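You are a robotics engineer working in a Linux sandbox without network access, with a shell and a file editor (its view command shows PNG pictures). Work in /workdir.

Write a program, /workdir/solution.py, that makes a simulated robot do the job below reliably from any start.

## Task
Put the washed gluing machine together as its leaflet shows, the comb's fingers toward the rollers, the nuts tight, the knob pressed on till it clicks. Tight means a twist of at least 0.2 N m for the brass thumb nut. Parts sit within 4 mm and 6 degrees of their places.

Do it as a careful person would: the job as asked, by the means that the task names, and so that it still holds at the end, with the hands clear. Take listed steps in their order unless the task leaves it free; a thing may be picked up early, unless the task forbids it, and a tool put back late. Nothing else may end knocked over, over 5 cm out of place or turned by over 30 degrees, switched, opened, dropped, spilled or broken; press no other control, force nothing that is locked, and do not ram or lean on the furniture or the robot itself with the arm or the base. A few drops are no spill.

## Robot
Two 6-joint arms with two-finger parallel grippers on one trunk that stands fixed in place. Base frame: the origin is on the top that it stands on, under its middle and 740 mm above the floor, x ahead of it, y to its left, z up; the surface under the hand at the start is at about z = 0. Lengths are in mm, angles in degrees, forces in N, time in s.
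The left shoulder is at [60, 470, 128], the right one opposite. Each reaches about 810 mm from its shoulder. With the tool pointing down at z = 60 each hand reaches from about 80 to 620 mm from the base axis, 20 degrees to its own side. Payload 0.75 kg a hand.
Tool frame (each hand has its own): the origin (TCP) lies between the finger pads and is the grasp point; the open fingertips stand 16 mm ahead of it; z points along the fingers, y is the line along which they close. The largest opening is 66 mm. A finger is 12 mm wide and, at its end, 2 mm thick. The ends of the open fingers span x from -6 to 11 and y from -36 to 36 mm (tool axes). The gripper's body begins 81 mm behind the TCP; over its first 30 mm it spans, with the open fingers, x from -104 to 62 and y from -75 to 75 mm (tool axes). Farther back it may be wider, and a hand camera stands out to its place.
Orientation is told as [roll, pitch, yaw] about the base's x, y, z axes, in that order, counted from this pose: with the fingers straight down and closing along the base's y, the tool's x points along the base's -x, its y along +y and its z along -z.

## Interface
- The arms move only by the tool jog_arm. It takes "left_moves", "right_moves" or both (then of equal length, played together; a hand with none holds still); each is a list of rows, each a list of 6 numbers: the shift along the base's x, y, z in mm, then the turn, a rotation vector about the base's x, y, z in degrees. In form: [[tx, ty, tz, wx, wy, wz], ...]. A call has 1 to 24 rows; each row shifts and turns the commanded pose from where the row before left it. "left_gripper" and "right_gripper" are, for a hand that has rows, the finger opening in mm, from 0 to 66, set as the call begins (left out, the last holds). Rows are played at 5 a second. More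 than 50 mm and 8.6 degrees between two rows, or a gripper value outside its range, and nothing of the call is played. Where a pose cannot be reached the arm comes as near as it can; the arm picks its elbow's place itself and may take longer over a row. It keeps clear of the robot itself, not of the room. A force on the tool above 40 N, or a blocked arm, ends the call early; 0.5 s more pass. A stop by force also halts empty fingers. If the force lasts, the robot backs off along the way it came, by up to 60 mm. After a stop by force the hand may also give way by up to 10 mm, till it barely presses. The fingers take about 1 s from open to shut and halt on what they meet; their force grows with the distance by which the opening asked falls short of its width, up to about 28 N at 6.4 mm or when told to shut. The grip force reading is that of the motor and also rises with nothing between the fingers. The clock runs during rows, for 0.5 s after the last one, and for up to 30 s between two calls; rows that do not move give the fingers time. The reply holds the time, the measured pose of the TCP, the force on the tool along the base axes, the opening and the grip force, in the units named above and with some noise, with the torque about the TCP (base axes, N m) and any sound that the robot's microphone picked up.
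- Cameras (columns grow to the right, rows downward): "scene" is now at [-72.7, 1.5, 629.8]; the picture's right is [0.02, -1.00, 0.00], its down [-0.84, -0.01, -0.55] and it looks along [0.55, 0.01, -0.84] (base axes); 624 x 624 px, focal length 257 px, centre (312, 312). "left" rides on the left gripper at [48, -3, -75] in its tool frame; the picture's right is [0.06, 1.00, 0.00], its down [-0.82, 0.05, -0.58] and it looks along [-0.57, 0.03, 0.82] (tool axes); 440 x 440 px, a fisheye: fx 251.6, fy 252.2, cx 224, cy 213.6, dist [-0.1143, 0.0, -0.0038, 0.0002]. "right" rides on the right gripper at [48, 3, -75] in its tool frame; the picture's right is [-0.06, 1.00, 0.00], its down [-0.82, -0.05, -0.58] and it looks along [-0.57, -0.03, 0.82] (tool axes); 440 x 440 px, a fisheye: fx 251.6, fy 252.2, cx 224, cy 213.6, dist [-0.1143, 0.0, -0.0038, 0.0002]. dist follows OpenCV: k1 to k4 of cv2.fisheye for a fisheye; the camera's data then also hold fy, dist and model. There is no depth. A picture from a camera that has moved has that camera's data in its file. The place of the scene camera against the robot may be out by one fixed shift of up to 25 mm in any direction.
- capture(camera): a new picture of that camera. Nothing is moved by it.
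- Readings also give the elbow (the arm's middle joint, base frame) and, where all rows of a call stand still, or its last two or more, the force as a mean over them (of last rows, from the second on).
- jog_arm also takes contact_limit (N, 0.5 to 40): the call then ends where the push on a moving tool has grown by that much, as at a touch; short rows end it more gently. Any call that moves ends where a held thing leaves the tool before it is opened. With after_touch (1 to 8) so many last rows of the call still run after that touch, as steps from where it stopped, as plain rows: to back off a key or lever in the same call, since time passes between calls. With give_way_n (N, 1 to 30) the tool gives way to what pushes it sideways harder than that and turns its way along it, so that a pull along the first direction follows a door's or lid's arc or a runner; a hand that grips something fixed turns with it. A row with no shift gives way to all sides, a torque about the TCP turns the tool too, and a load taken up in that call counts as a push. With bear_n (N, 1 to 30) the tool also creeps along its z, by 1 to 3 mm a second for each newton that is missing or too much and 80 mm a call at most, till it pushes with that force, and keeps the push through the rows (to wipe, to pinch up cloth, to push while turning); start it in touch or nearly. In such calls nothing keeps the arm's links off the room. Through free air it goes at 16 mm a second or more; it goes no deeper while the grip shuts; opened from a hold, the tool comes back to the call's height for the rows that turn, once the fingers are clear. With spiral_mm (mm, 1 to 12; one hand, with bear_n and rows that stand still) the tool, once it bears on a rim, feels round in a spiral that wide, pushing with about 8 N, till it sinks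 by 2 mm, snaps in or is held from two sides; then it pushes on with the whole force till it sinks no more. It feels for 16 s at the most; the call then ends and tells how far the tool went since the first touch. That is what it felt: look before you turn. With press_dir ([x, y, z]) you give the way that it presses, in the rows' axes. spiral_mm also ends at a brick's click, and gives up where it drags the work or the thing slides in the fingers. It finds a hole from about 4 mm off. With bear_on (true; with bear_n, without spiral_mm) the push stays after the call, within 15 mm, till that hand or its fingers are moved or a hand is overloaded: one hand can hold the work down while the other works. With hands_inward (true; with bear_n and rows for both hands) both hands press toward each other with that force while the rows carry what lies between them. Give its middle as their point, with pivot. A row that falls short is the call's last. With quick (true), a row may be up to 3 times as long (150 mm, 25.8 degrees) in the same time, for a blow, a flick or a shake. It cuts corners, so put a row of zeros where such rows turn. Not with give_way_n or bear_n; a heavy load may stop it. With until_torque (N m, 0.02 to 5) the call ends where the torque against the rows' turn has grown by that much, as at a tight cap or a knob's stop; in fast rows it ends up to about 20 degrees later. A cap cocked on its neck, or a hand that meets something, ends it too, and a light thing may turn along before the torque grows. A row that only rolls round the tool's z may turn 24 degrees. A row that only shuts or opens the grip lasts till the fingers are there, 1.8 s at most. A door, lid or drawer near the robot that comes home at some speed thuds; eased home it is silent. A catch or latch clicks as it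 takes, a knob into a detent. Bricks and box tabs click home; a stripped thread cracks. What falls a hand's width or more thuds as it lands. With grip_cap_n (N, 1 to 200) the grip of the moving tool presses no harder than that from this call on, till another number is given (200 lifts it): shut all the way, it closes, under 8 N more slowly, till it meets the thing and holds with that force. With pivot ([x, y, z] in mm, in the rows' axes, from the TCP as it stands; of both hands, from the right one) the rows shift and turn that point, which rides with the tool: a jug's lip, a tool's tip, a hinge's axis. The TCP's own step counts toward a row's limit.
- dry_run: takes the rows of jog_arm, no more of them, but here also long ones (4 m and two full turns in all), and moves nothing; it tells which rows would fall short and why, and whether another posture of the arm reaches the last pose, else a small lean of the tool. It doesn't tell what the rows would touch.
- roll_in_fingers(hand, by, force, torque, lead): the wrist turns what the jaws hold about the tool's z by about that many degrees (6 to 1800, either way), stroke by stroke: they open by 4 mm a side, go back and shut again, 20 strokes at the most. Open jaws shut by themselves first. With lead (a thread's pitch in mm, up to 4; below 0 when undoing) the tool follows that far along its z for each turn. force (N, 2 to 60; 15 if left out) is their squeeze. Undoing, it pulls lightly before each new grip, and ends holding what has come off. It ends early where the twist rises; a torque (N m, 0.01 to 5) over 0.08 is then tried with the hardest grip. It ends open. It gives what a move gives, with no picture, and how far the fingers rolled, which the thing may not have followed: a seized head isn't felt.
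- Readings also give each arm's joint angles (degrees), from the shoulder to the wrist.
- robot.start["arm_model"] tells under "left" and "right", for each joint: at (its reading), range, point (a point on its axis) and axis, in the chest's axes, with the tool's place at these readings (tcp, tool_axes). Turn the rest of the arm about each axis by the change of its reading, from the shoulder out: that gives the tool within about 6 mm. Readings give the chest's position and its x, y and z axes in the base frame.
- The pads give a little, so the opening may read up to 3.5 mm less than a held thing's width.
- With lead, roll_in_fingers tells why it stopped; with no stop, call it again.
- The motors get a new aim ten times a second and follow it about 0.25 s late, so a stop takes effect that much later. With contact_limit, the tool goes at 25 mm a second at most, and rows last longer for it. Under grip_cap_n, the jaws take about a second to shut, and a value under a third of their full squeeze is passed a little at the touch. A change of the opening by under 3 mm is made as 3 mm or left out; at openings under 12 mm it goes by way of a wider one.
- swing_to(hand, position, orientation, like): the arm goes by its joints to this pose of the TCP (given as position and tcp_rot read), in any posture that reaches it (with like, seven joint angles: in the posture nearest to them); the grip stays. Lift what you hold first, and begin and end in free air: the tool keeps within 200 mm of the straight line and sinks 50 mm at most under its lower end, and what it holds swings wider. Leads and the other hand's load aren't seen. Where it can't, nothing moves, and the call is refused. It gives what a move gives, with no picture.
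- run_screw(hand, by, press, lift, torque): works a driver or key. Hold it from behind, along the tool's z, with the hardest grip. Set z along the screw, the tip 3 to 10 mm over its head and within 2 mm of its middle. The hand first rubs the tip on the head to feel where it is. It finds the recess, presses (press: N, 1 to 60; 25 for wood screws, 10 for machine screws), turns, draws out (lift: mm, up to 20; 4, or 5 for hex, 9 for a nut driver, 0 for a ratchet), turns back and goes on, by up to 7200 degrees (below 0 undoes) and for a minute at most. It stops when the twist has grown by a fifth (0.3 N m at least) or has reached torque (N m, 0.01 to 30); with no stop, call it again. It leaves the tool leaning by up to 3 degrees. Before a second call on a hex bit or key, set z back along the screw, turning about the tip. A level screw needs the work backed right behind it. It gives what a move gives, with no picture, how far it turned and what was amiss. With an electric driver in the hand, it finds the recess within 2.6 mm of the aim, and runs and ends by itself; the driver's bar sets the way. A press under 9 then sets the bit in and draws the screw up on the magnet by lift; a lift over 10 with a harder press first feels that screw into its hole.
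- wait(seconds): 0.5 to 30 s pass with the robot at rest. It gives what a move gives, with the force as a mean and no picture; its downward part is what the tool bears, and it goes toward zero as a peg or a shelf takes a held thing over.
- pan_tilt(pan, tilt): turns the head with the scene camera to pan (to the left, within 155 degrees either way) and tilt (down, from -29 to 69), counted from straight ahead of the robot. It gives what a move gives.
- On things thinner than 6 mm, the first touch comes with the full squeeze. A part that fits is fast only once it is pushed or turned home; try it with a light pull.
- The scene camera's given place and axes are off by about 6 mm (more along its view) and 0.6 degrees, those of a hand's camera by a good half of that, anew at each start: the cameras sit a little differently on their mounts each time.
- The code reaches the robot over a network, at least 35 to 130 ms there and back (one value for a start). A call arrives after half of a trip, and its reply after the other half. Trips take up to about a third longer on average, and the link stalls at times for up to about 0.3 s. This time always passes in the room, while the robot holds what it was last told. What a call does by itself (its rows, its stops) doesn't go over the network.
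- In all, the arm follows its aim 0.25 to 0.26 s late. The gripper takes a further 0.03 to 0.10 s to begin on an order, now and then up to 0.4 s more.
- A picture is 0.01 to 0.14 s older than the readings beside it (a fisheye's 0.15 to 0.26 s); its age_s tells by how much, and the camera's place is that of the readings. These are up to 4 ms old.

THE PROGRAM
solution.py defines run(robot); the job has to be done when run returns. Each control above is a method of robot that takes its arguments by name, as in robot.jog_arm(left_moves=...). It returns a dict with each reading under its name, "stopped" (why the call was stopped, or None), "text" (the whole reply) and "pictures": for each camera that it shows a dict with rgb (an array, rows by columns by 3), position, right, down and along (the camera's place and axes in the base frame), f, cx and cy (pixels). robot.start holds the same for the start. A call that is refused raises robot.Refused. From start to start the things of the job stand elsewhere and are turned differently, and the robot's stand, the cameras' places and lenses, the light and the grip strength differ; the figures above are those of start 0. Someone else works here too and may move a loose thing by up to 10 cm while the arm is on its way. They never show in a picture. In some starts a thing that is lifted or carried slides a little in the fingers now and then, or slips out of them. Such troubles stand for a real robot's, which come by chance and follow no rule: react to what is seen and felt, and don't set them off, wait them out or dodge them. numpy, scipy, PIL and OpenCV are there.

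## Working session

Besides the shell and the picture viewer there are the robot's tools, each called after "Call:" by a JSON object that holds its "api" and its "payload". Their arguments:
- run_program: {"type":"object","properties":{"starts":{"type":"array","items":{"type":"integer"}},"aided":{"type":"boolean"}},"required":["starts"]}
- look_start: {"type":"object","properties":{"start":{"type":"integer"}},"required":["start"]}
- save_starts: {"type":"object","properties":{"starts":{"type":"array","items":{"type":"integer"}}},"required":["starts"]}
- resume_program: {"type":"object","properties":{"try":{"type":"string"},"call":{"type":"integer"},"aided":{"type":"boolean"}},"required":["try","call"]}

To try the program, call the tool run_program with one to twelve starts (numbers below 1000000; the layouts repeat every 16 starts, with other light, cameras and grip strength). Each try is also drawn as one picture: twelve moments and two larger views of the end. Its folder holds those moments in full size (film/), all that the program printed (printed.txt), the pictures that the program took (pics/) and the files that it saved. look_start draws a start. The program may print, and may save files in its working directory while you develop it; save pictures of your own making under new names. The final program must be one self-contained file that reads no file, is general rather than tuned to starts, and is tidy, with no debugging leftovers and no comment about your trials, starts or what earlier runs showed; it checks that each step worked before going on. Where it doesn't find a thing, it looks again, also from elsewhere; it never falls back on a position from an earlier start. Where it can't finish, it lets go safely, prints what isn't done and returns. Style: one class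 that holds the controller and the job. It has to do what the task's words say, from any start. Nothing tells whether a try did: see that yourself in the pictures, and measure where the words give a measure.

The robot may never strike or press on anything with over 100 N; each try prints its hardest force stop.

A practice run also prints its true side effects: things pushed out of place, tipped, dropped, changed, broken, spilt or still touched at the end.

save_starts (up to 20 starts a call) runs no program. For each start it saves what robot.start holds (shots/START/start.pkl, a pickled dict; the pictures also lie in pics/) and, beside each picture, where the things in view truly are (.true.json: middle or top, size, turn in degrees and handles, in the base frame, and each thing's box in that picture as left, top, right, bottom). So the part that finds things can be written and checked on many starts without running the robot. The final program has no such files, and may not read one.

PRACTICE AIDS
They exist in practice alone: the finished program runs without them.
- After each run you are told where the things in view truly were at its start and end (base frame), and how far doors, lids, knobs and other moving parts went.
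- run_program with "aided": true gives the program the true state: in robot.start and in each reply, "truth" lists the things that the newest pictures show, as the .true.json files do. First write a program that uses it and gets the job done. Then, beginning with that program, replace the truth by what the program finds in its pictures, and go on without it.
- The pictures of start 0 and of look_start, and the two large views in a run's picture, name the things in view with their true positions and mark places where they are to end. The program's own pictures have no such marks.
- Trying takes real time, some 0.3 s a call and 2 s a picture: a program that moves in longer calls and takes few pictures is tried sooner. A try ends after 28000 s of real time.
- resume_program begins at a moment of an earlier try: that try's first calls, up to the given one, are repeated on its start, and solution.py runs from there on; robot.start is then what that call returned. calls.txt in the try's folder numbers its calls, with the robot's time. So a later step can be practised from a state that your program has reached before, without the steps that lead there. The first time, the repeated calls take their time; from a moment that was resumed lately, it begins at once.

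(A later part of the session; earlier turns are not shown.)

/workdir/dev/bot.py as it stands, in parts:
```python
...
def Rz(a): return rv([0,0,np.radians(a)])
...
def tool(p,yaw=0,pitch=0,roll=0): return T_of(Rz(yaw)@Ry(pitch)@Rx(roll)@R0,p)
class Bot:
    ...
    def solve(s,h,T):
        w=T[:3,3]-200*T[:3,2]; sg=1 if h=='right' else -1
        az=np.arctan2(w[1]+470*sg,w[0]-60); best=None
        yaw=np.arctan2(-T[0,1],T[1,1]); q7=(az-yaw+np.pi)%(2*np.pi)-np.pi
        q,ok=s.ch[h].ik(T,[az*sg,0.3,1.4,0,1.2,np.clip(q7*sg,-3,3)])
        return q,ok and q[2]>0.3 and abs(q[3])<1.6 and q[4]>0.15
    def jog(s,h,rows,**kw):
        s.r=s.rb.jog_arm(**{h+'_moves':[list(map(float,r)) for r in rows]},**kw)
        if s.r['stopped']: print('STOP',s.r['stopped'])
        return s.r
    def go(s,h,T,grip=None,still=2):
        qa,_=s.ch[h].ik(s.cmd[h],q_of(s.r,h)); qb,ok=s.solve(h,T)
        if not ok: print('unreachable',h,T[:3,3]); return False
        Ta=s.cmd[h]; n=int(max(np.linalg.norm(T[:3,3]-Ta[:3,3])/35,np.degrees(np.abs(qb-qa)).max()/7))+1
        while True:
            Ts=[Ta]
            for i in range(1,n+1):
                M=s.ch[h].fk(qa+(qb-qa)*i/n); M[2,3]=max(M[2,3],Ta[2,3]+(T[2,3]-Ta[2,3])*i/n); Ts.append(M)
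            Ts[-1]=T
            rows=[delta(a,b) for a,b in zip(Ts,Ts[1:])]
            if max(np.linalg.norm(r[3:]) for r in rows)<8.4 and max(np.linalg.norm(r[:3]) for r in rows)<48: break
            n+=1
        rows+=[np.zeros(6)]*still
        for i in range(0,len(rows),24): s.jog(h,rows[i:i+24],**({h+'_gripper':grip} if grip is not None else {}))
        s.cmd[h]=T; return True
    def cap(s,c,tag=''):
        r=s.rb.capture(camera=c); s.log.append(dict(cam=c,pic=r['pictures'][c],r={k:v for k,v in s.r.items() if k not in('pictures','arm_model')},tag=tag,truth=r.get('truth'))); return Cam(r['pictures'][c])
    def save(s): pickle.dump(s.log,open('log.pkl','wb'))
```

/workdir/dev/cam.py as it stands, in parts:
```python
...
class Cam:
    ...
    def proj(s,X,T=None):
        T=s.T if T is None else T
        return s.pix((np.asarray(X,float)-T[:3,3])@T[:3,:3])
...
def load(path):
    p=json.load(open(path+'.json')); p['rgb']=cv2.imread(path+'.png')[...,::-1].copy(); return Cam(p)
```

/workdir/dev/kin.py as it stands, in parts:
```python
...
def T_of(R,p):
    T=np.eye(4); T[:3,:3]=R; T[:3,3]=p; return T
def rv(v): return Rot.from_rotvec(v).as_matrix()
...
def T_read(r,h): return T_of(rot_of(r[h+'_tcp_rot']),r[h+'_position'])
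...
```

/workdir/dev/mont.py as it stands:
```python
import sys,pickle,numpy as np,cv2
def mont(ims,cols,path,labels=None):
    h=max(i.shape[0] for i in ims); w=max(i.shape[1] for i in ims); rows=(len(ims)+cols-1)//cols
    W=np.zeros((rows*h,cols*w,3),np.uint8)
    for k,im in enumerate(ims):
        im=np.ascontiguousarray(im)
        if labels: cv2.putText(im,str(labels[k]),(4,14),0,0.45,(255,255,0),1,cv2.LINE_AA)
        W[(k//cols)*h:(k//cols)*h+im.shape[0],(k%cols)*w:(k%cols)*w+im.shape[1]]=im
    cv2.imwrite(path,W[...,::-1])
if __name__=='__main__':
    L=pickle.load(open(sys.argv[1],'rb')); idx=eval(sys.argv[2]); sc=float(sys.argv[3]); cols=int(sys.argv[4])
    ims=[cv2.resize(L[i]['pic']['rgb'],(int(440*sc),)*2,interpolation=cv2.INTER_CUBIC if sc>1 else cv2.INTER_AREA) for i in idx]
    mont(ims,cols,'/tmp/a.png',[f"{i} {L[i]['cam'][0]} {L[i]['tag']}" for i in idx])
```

View /tmp/a.png

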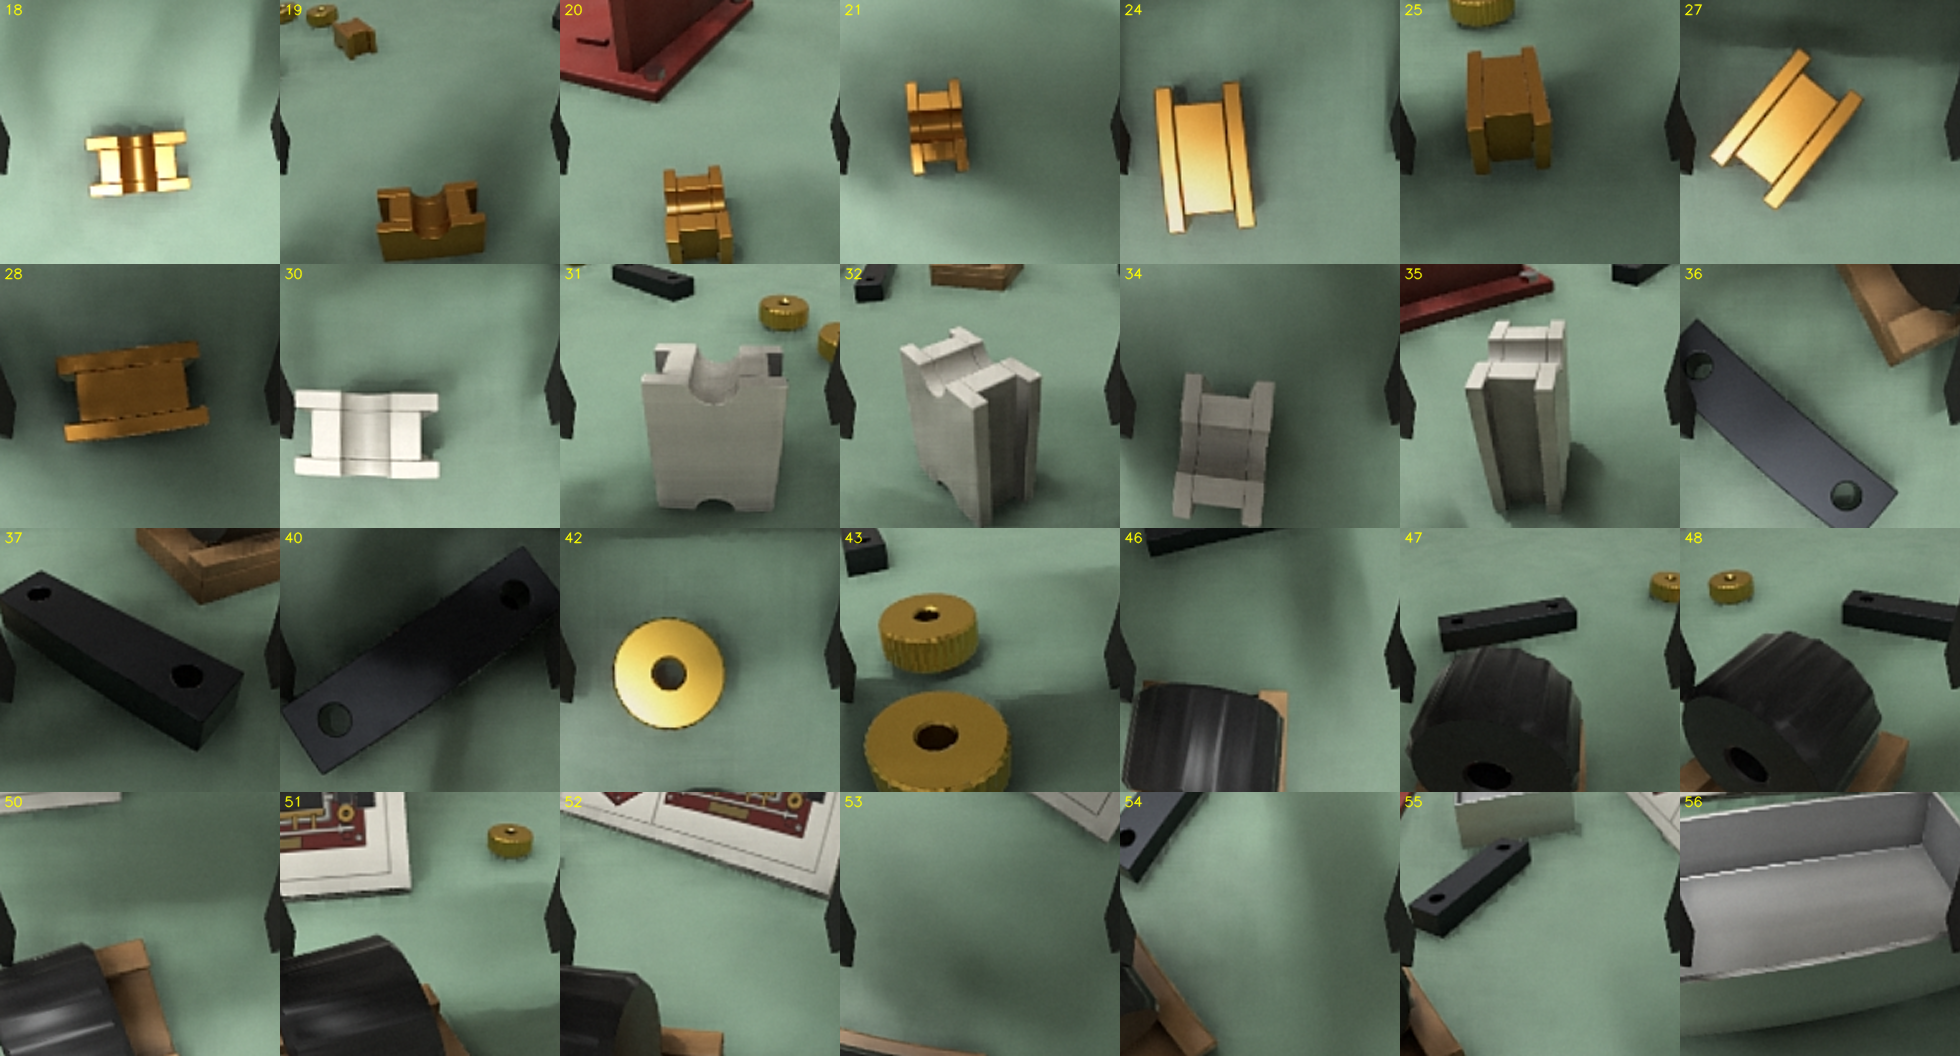

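```bash
cd /workdir; python3 -c "
import pickle,sys,cv2; sys.path.insert(0,'dev')
from mont import mont
L=pickle.load(open('runs/005_start4/log.pkl','rb'))
idx=[46,47,48,49,50,51,52,53,54,55]
ims=[cv2.resize(L[i]['pic']['rgb'][0:240,100:370][::-1,::-1],None,fx=1.4,fy=1.4,interpolation=cv2.INTER_CUBIC) for i in idx]
mont(ims,5,'/tmp/a.png',idx)
"
python3 - <<'EOF'
import re
s=open('/workdir/dev/bot.py').read()
s=s.replace("""        if s.r['stopped']: print('STOP',s.r['stopped'])""","""        if s.r['stopped']: print('STOP',s.r['stopped']); s.cmd[h]=T_read(s.r,h)""")
s=s.replace("""        for i in range(0,len(rows),24): s.jog(h,rows[i:i+24],**({h+'_gripper':grip} if grip is not None else {}))
""","""        for i in range(0,len(rows),24):
            if s.jog(h,rows[i:i+24],**({h+'_gripper':grip} if grip is not None else {}))['stopped']: return False
""")
open('/workdir/dev/bot.py','w').write(s)
EOF
cat > solution.py <<'EOF'
import sys
sys.path.insert(0,'/workdir/dev')
from bot import *
def run(robot):
    b=Bot(robot); h='left'
    def views(tag,V,zs=170):
        first=True
        for p,yaw,pitch in V:
            T=tool(p,yaw,pitch)
            if not b.solve(h,T)[1]: print('no',tag,p,yaw,pitch); continue
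            if first: b.go(h,tool([p[0],p[1],zs],yaw,pitch),still=0); first=False
            b.go(h,T); b.cap(h,f'{tag} {yaw},{pitch}')
        T=b.cmd[h].copy(); T[2,3]=zs; b.go(h,T,still=0)
    def around(tag,c,top,yaws,pitches=(20,-25)):
        V=[]
        for yaw in yaws:
            for p in pitches:
                d=Rz(yaw)@[1,0,0]; off=(-15 if p<0 else 25)
                V.append((np.r_[c,top+40]+d*off,yaw,p))
            pitches=pitches[::-1]
        views(tag,V)
    views('all',[([330,280,150],0,15),([400,280,150],0,15),([470,260,130],0,10),([330,260,150],-90,10)])
    around('comb',[468,248],44,[23,-67],(10,-25))
    around('combL',[435,325],44,[23,-30,-67],(15,-30))
    around('combR',[503,165],30,[23,-60],(0,-25))
    around('steelR',[360,205],45,[0,60],(15,-25))
    around('steelL',[355,385],45,[0,-80],(15,-25))
    around('brassR',[238,185],65,[0,45,80],(5,-25))
    around('brassL',[260,375],65,[0,-80],(20,-10))
    b.save()
EOF
```

```text
(no output)
```

View /tmp/a.png

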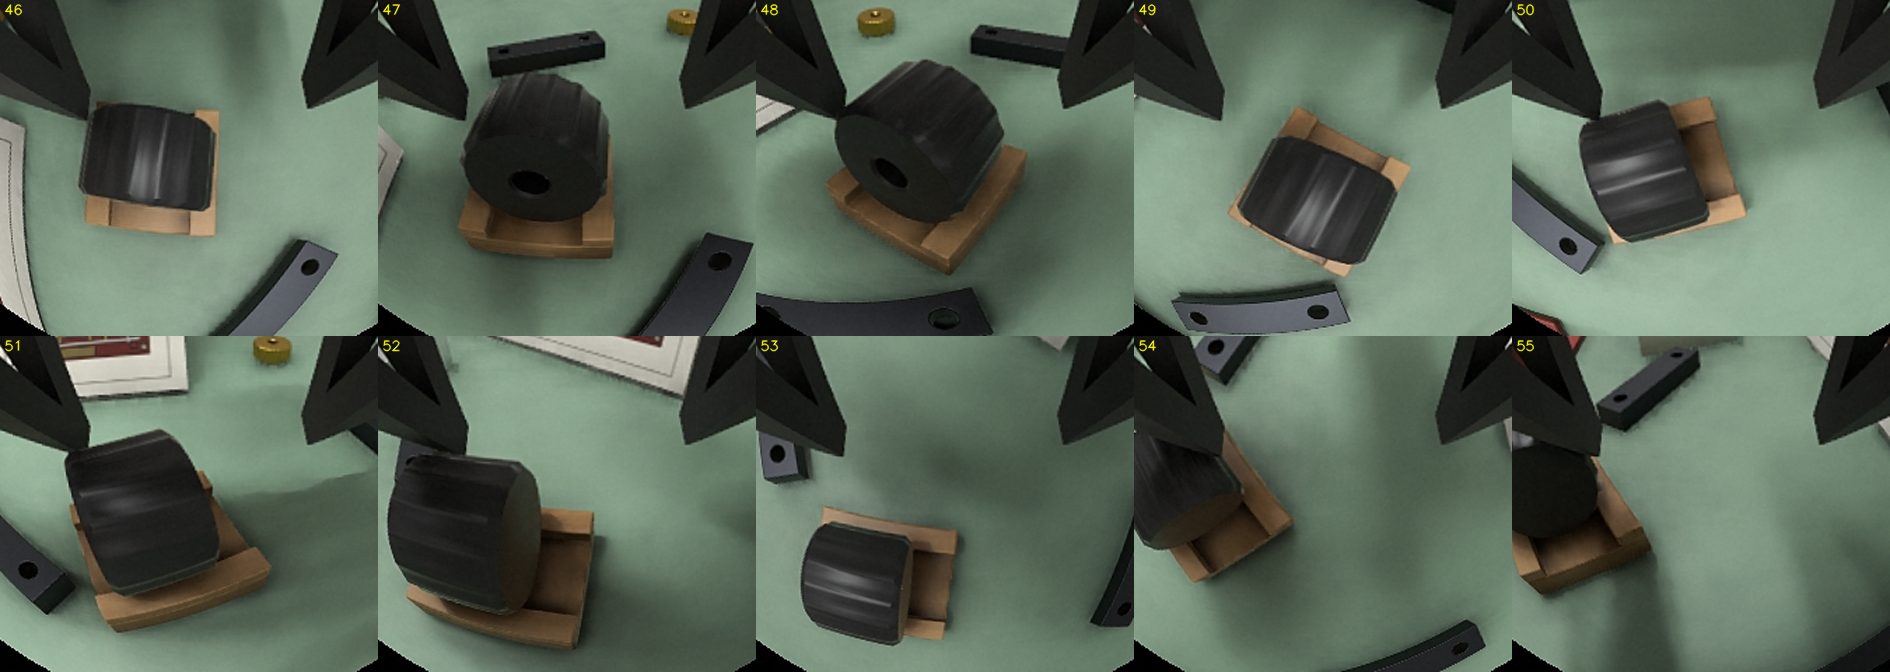

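Call:
{"api": "run_program", "payload": {"starts": [0]}}

```text
start 0: the program ran to its end; ended at 127 s after 87 calls; force stops 0; side effects: none; picture: runs/006_start0/film.png
truly, at the start (base frame, mm): glue pan middle [482.0, -75.0, 14.0], turned 92.0 degrees; bronze half bearing middle [157.0, 75.0, 8.0], turned 44.0 degrees; white spacer block middle [400.0, -383.0, 21.0], turned -49.0 degrees; bronze half bearing middle [230.0, -333.0, 8.0], turned -56.0 degrees; black cap bar middle [218.0, -255.0, 6.0], turned -24.0 degrees; bronze half bearing middle [410.0, -177.0, 8.0], turned -88.0 degrees; white spacer block middle [217.0, -165.0, 21.0], turned 94.0 degrees; bronze half bearing middle [305.0, -315.0, 8.0], turned -69.0 degrees; black cap bar middle [406.0, -481.0, 6.0], turned 100.0 degrees; brass glue roller middle [231.0, 277.0, 38.0], turned -177.0 degrees; rubber feed roller middle [300.0, 289.0, 28.0], turned -177.0 degrees; steel metering roller middle [360.0, 293.0, 27.0], turned -177.0 degrees; pick-off comb middle [468.0, 248.0, 22.0], turned 113.0 degrees; brass thumb nut middle [271.0, -396.0, 7.0], turned 132.0 degrees; brass thumb nut middle [392.0, 48.0, 7.0], turned 55.0 degrees; brass thumb nut middle [155.0, -25.0, 7.0], turned -167.0 degrees
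truly, at the end (base frame, mm): glue pan middle [482.0, -75.0, 14.0], turned 92.0 degrees; bronze half bearing middle [157.0, 75.0, 8.0], turned 44.0 degrees; white spacer block middle [400.0, -383.0, 21.0], turned -49.0 degrees; bronze half bearing middle [230.0, -333.0, 8.0], turned -56.0 degrees; black cap bar middle [218.0, -255.0, 6.0], turned -24.0 degrees; bronze half bearing middle [410.0, -177.0, 8.0], turned -88.0 degrees; white spacer block middle [217.0, -165.0, 21.0], turned 94.0 degrees; bronze half bearing middle [305.0, -315.0, 8.0], turned -69.0 degrees; black cap bar middle [406.0, -481.0, 6.0], turned 100.0 degrees; brass glue roller middle [231.0, 277.0, 38.0], turned -177.0 degrees; rubber feed roller middle [300.0, 289.0, 28.0], turned -177.0 degrees; steel metering roller middle [360.0, 293.0, 27.0], turned -177.0 degrees; pick-off comb middle [468.0, 248.0, 22.0], turned 113.0 degrees; brass thumb nut middle [271.0, -396.0, 7.0], turned 132.0 degrees; brass thumb nut middle [392.0, 48.0, 7.0], turned 55.0 degrees; brass thumb nut middle [155.0, -25.0, 7.0], turned -167.0 degrees
unreachable left [515.5        143.34936491 170.        ]
```

```bash
cd /workdir; python3 -c "
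import pickle,sys,cv2; sys.path.insert(0,'dev')
from mont import mont
L=pickle.load(open('runs/006_start0/log.pkl','rb')); print(len(L))
idx=[0,1,3,4,5,6,8,9,11,12,18,19,20,22,23,26,27,28,30,33]
ims=[L[i]['pic']['rgb'][10:290,25:415][::-1,::-1] for i in idx]
mont(ims,5,'/tmp/a.png',[f'{i} '+L[i]['tag'] for i in idx])
"
```

```text
36
```

View /tmp/a.png

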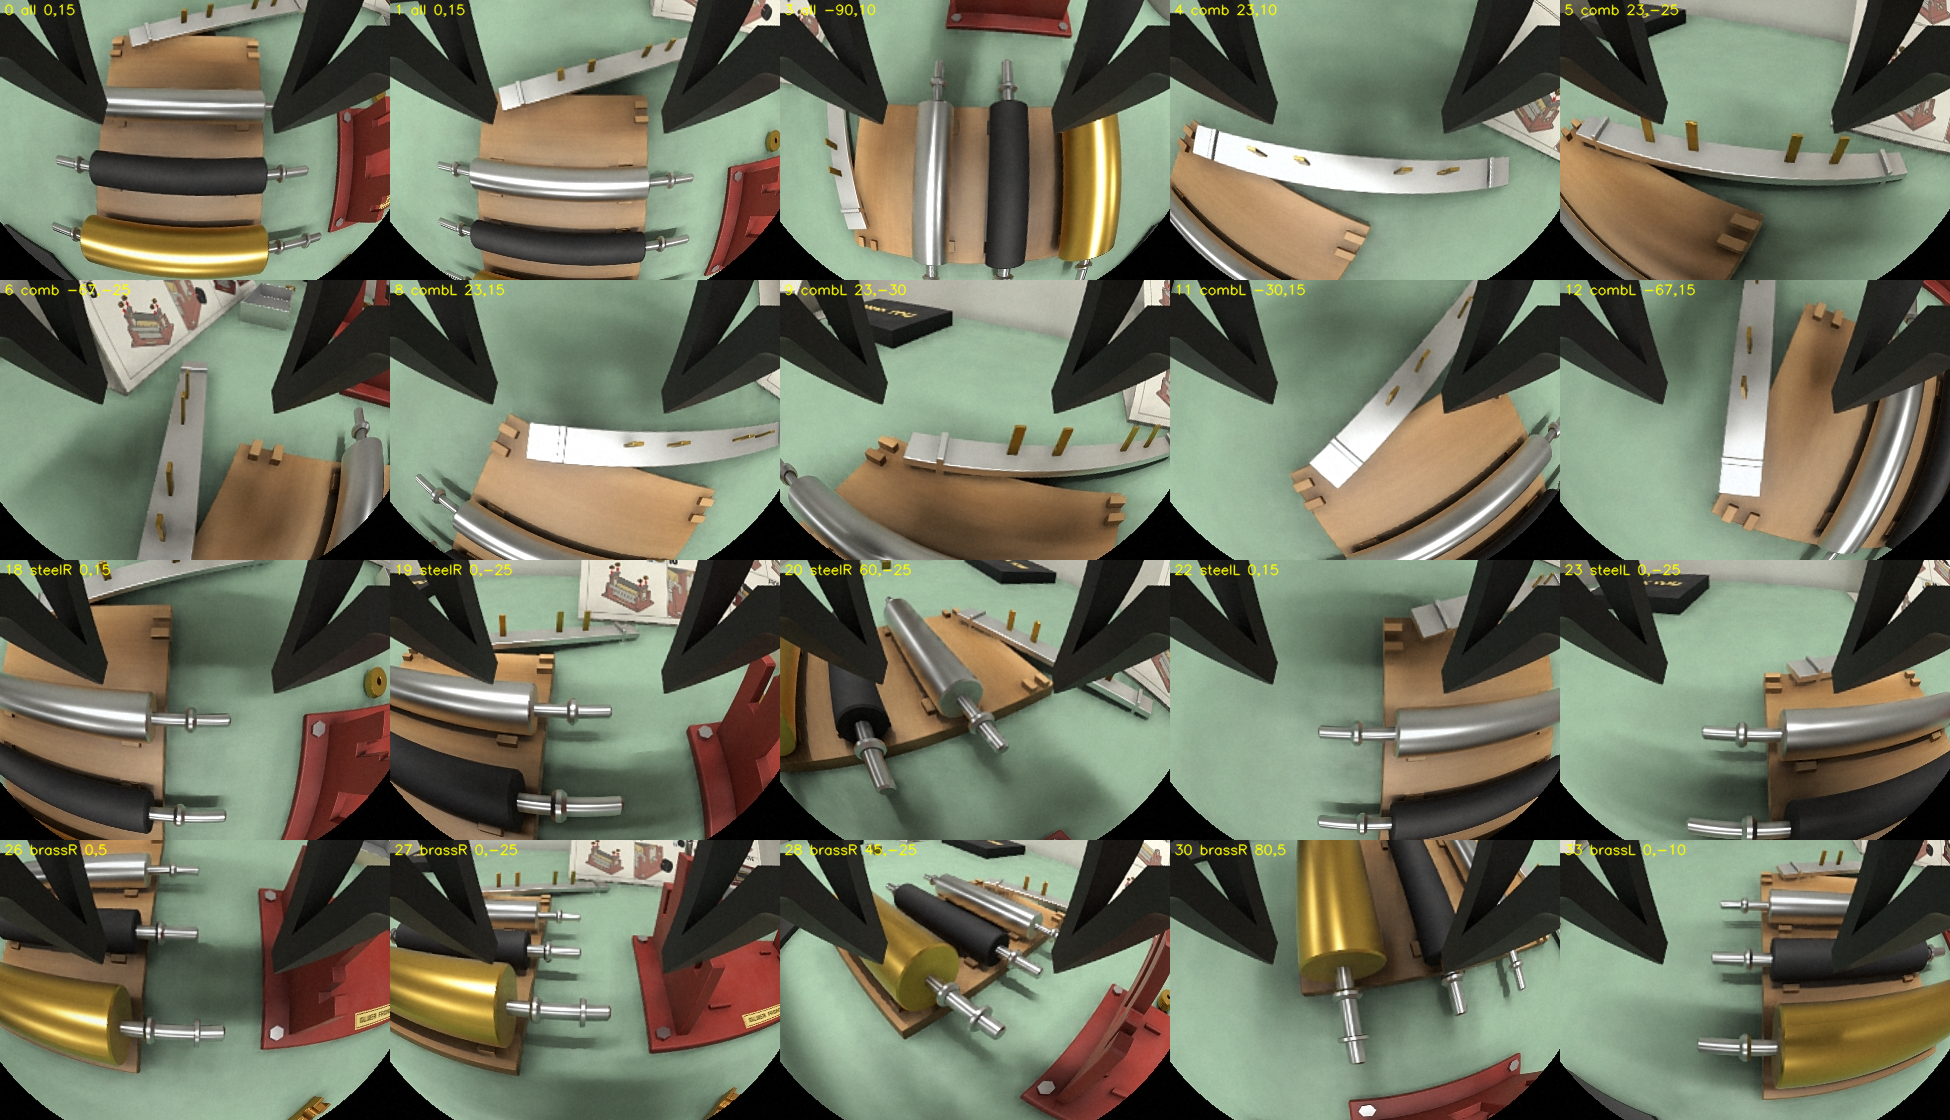

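```bash
cd /workdir
python3 -c "
import pickle,sys,cv2,numpy as np; sys.path.insert(0,'dev')
from mont import mont
L=pickle.load(open('runs/005_start4/log.pkl','rb'))
ims=[cv2.resize((255*(L[i]['pic']['rgb'][y:y+250,100:350][::-1,::-1]/255.)**0.65).astype(np.uint8),None,fx=3.6,fy=3.6,interpolation=cv2.INTER_CUBIC) for i,y in ((1,20),(10,115))]
mont(ims,2,'/tmp/a.png')
"
```

```text
(no output)
```

View /tmp/a.png

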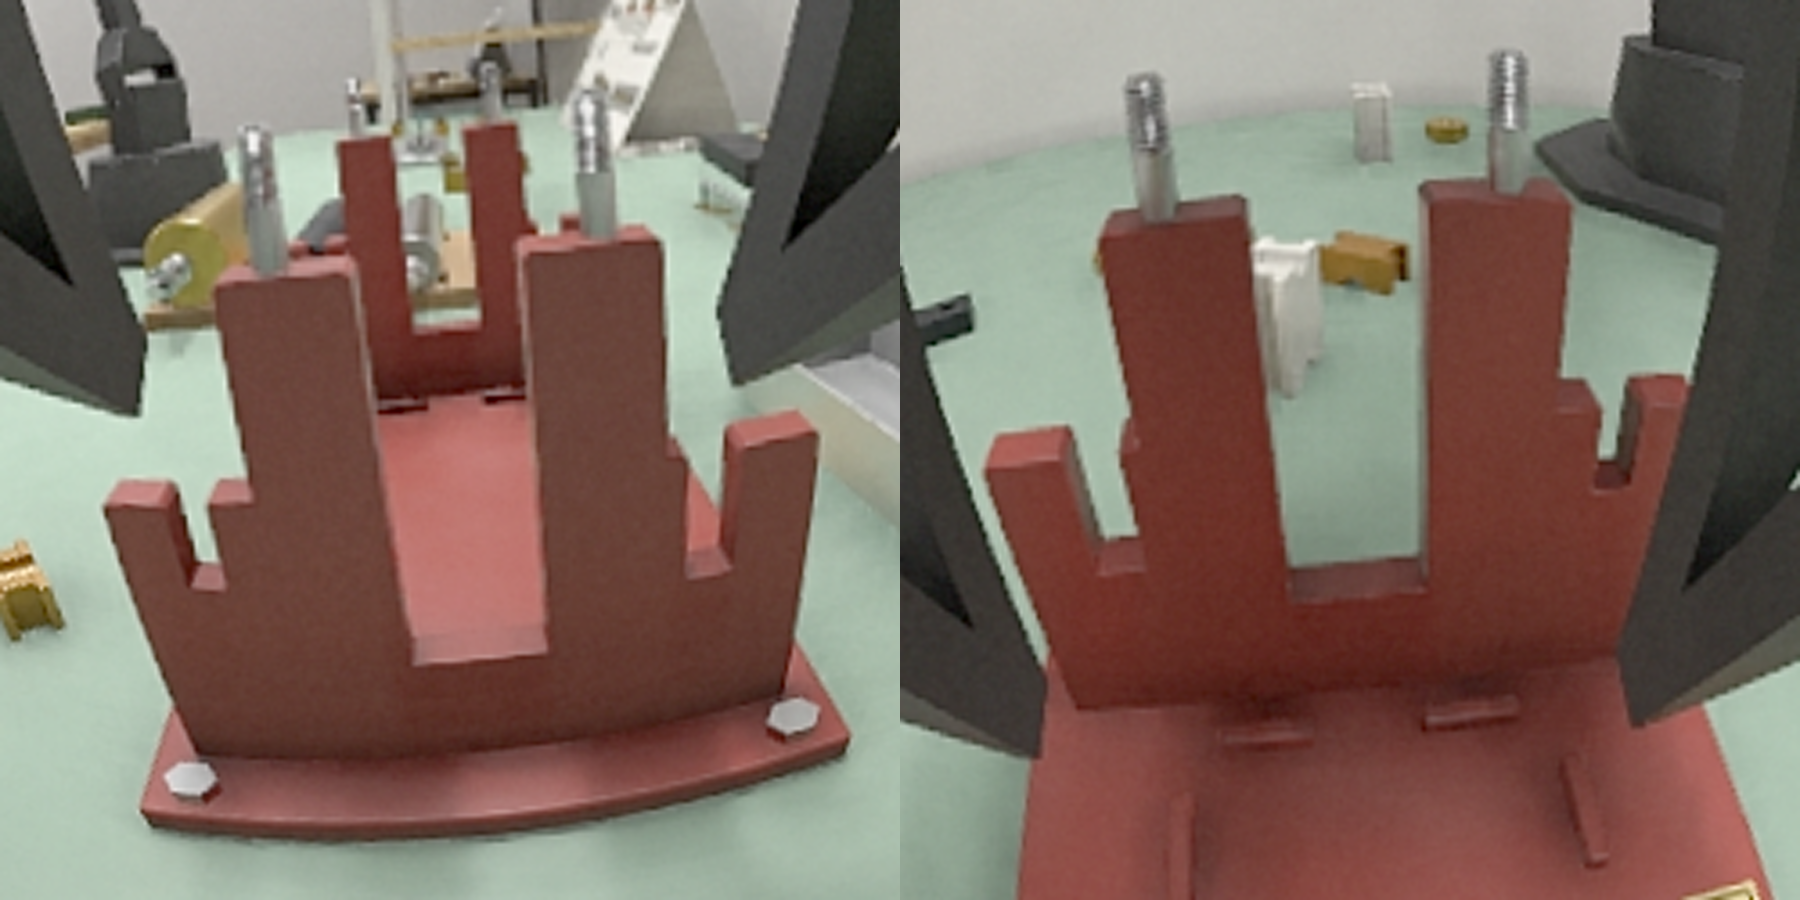

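```bash
cd /workdir/dev; cat > init_frame.py <<'EOF'
import pickle
from cam import *
from scipy.optimize import least_squares
np.set_printoptions(precision=1,suppress=True,linewidth=170,floatmode='fixed')
L=pickle.load(open('../runs/005_start4/log.pkl','rb'))
P0=dict(x0=-62,x1=-50,x2=-44,x3=-36,x4=-12,x5=12,x6=36,x7=39,x8=48,x9=62,zb=8,zt=70,zc=55,zp=110,zm=30,zr=50,yo=-100,yi=-90,zs=135,xs=26,bx=70,by=-120)
keys=list(P0)
A=[('x0 yo zb',200,755),('x9 yo zb',783,697),('x0 yo zt',105,505),('x1 yo zt',160,510),('x1 yo zc',192,592),('x2 yo zc',228,590),('x2 yo zt',210,508),('x3 yo zt',252,505),('x3 yo zp',215,290),('x4 yo zp',350,278),('x4 yo zm',415,665),('x5 yo zm',547,652),('x5 yo zp',528,258),('x6 yo zp',662,242),('x6 yo zt',668,457),('x7 yo zt',688,458),('x7 yo zr',688,578),('x8 yo zr',731,572),('x8 yo zt',737,448),('x9 yo zt',818,433),
 ('x4 yi zm',413,636),('x5 yi zm',545,626),('x9 yi zt',802,410),('x0 yi zt',120,480),('-bx by zb',142,808),('bx by zb',850,735),('-bx by 0',150,826),('bx by 0',845,755),
 ('x4 -yi zm',415,336),('x5 -yi zm',483,331),('x3 -yi zp',338,142),('x4 -yi zp',391,138),('x5 -yi zp',465,128),('x6 -yi zp',519,125)]
B=[('x9 yi zb',1080,708),('x0 yi zb',1620,660),('x9 yi zt',986,470),('x8 yi zt',1062,462),('x8 yi zr',1097,573),('x7 yi zr',1146,571),('x6 yi zp',1100,235),('x5 yi zp',1246,222),('x5 yi zm',1290,602),('x4 yi zm',1428,591),('x4 yi zp',1432,203),('x3 yi zp',1571,200),('x3 yi zt',1560,410),('x2 yi zt',1600,408),('x2 yi zc',1594,490),('x1 yi zc',1632,487),('x1 yi zt',1641,404)]
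obs=[(1,[(n,350-X/3.6-.5,270-Y/3.6-.5) for n,X,Y in A]),(10,[(n,350-(X-900)/3.6-.5,365-Y/3.6-.5) for n,X,Y in B])]
def res(x):
    P=dict(zip(keys,x)); out=[]
    for k,(i,o) in enumerate(obs):
        c=Cam(L[i]['pic']); d=x[len(keys)+6*k:][:6]
        T=T_of(rv(d[3:]/100)@c.T[:3,:3],c.T[:3,3]+d[:3]-[303,-46,0])
        X=np.array([[eval(t,{},P) for t in n.split()] for n,_,_ in o],float)
        out+=list((c.proj(X,T)-[[u,v] for _,u,v in o]).ravel())+list(d[:3]/10)+list(d[3:]/6)
    out+=[(P['x4']+P['x5'])*10,(P['x5']-P['x4']-24.5)*5,P['zs']-135,P['xs']-26]
    return np.array(out)
s=least_squares(res,np.r_[list(P0.values()),np.zeros(12)],loss='soft_l1')
print({k:round(float(v),1) for k,v in zip(keys,s.x)},s.x[len(keys):],np.abs(s.fun).mean())
EOF
python3 init_frame.py
```

```text
{'x0': -59.3, 'x1': -48.4, 'x2': -40.8, 'x3': -32.8, 'x4': -12.3, 'x5': 12.3, 'x6': 32.5, 'x7': 36.5, 'x8': 45.1, 'x9': 59.5, 'zb': 6.5, 'zt': 70.2, 'zc': 53.0, 'zp': 106.0, 'zm': 33.4, 'zr': 45.2, 'yo': -99.6, 'yi': -90.4, 'zs': 135.0, 'xs': 26.0, 'bx': 69.0, 'by': -118.4} [ 4.2 17.2 -3.9 -1.0  4.4 -0.2  3.4  3.4 -7.2 -2.8 -2.2 -4.5] 0.5168615633306803
```

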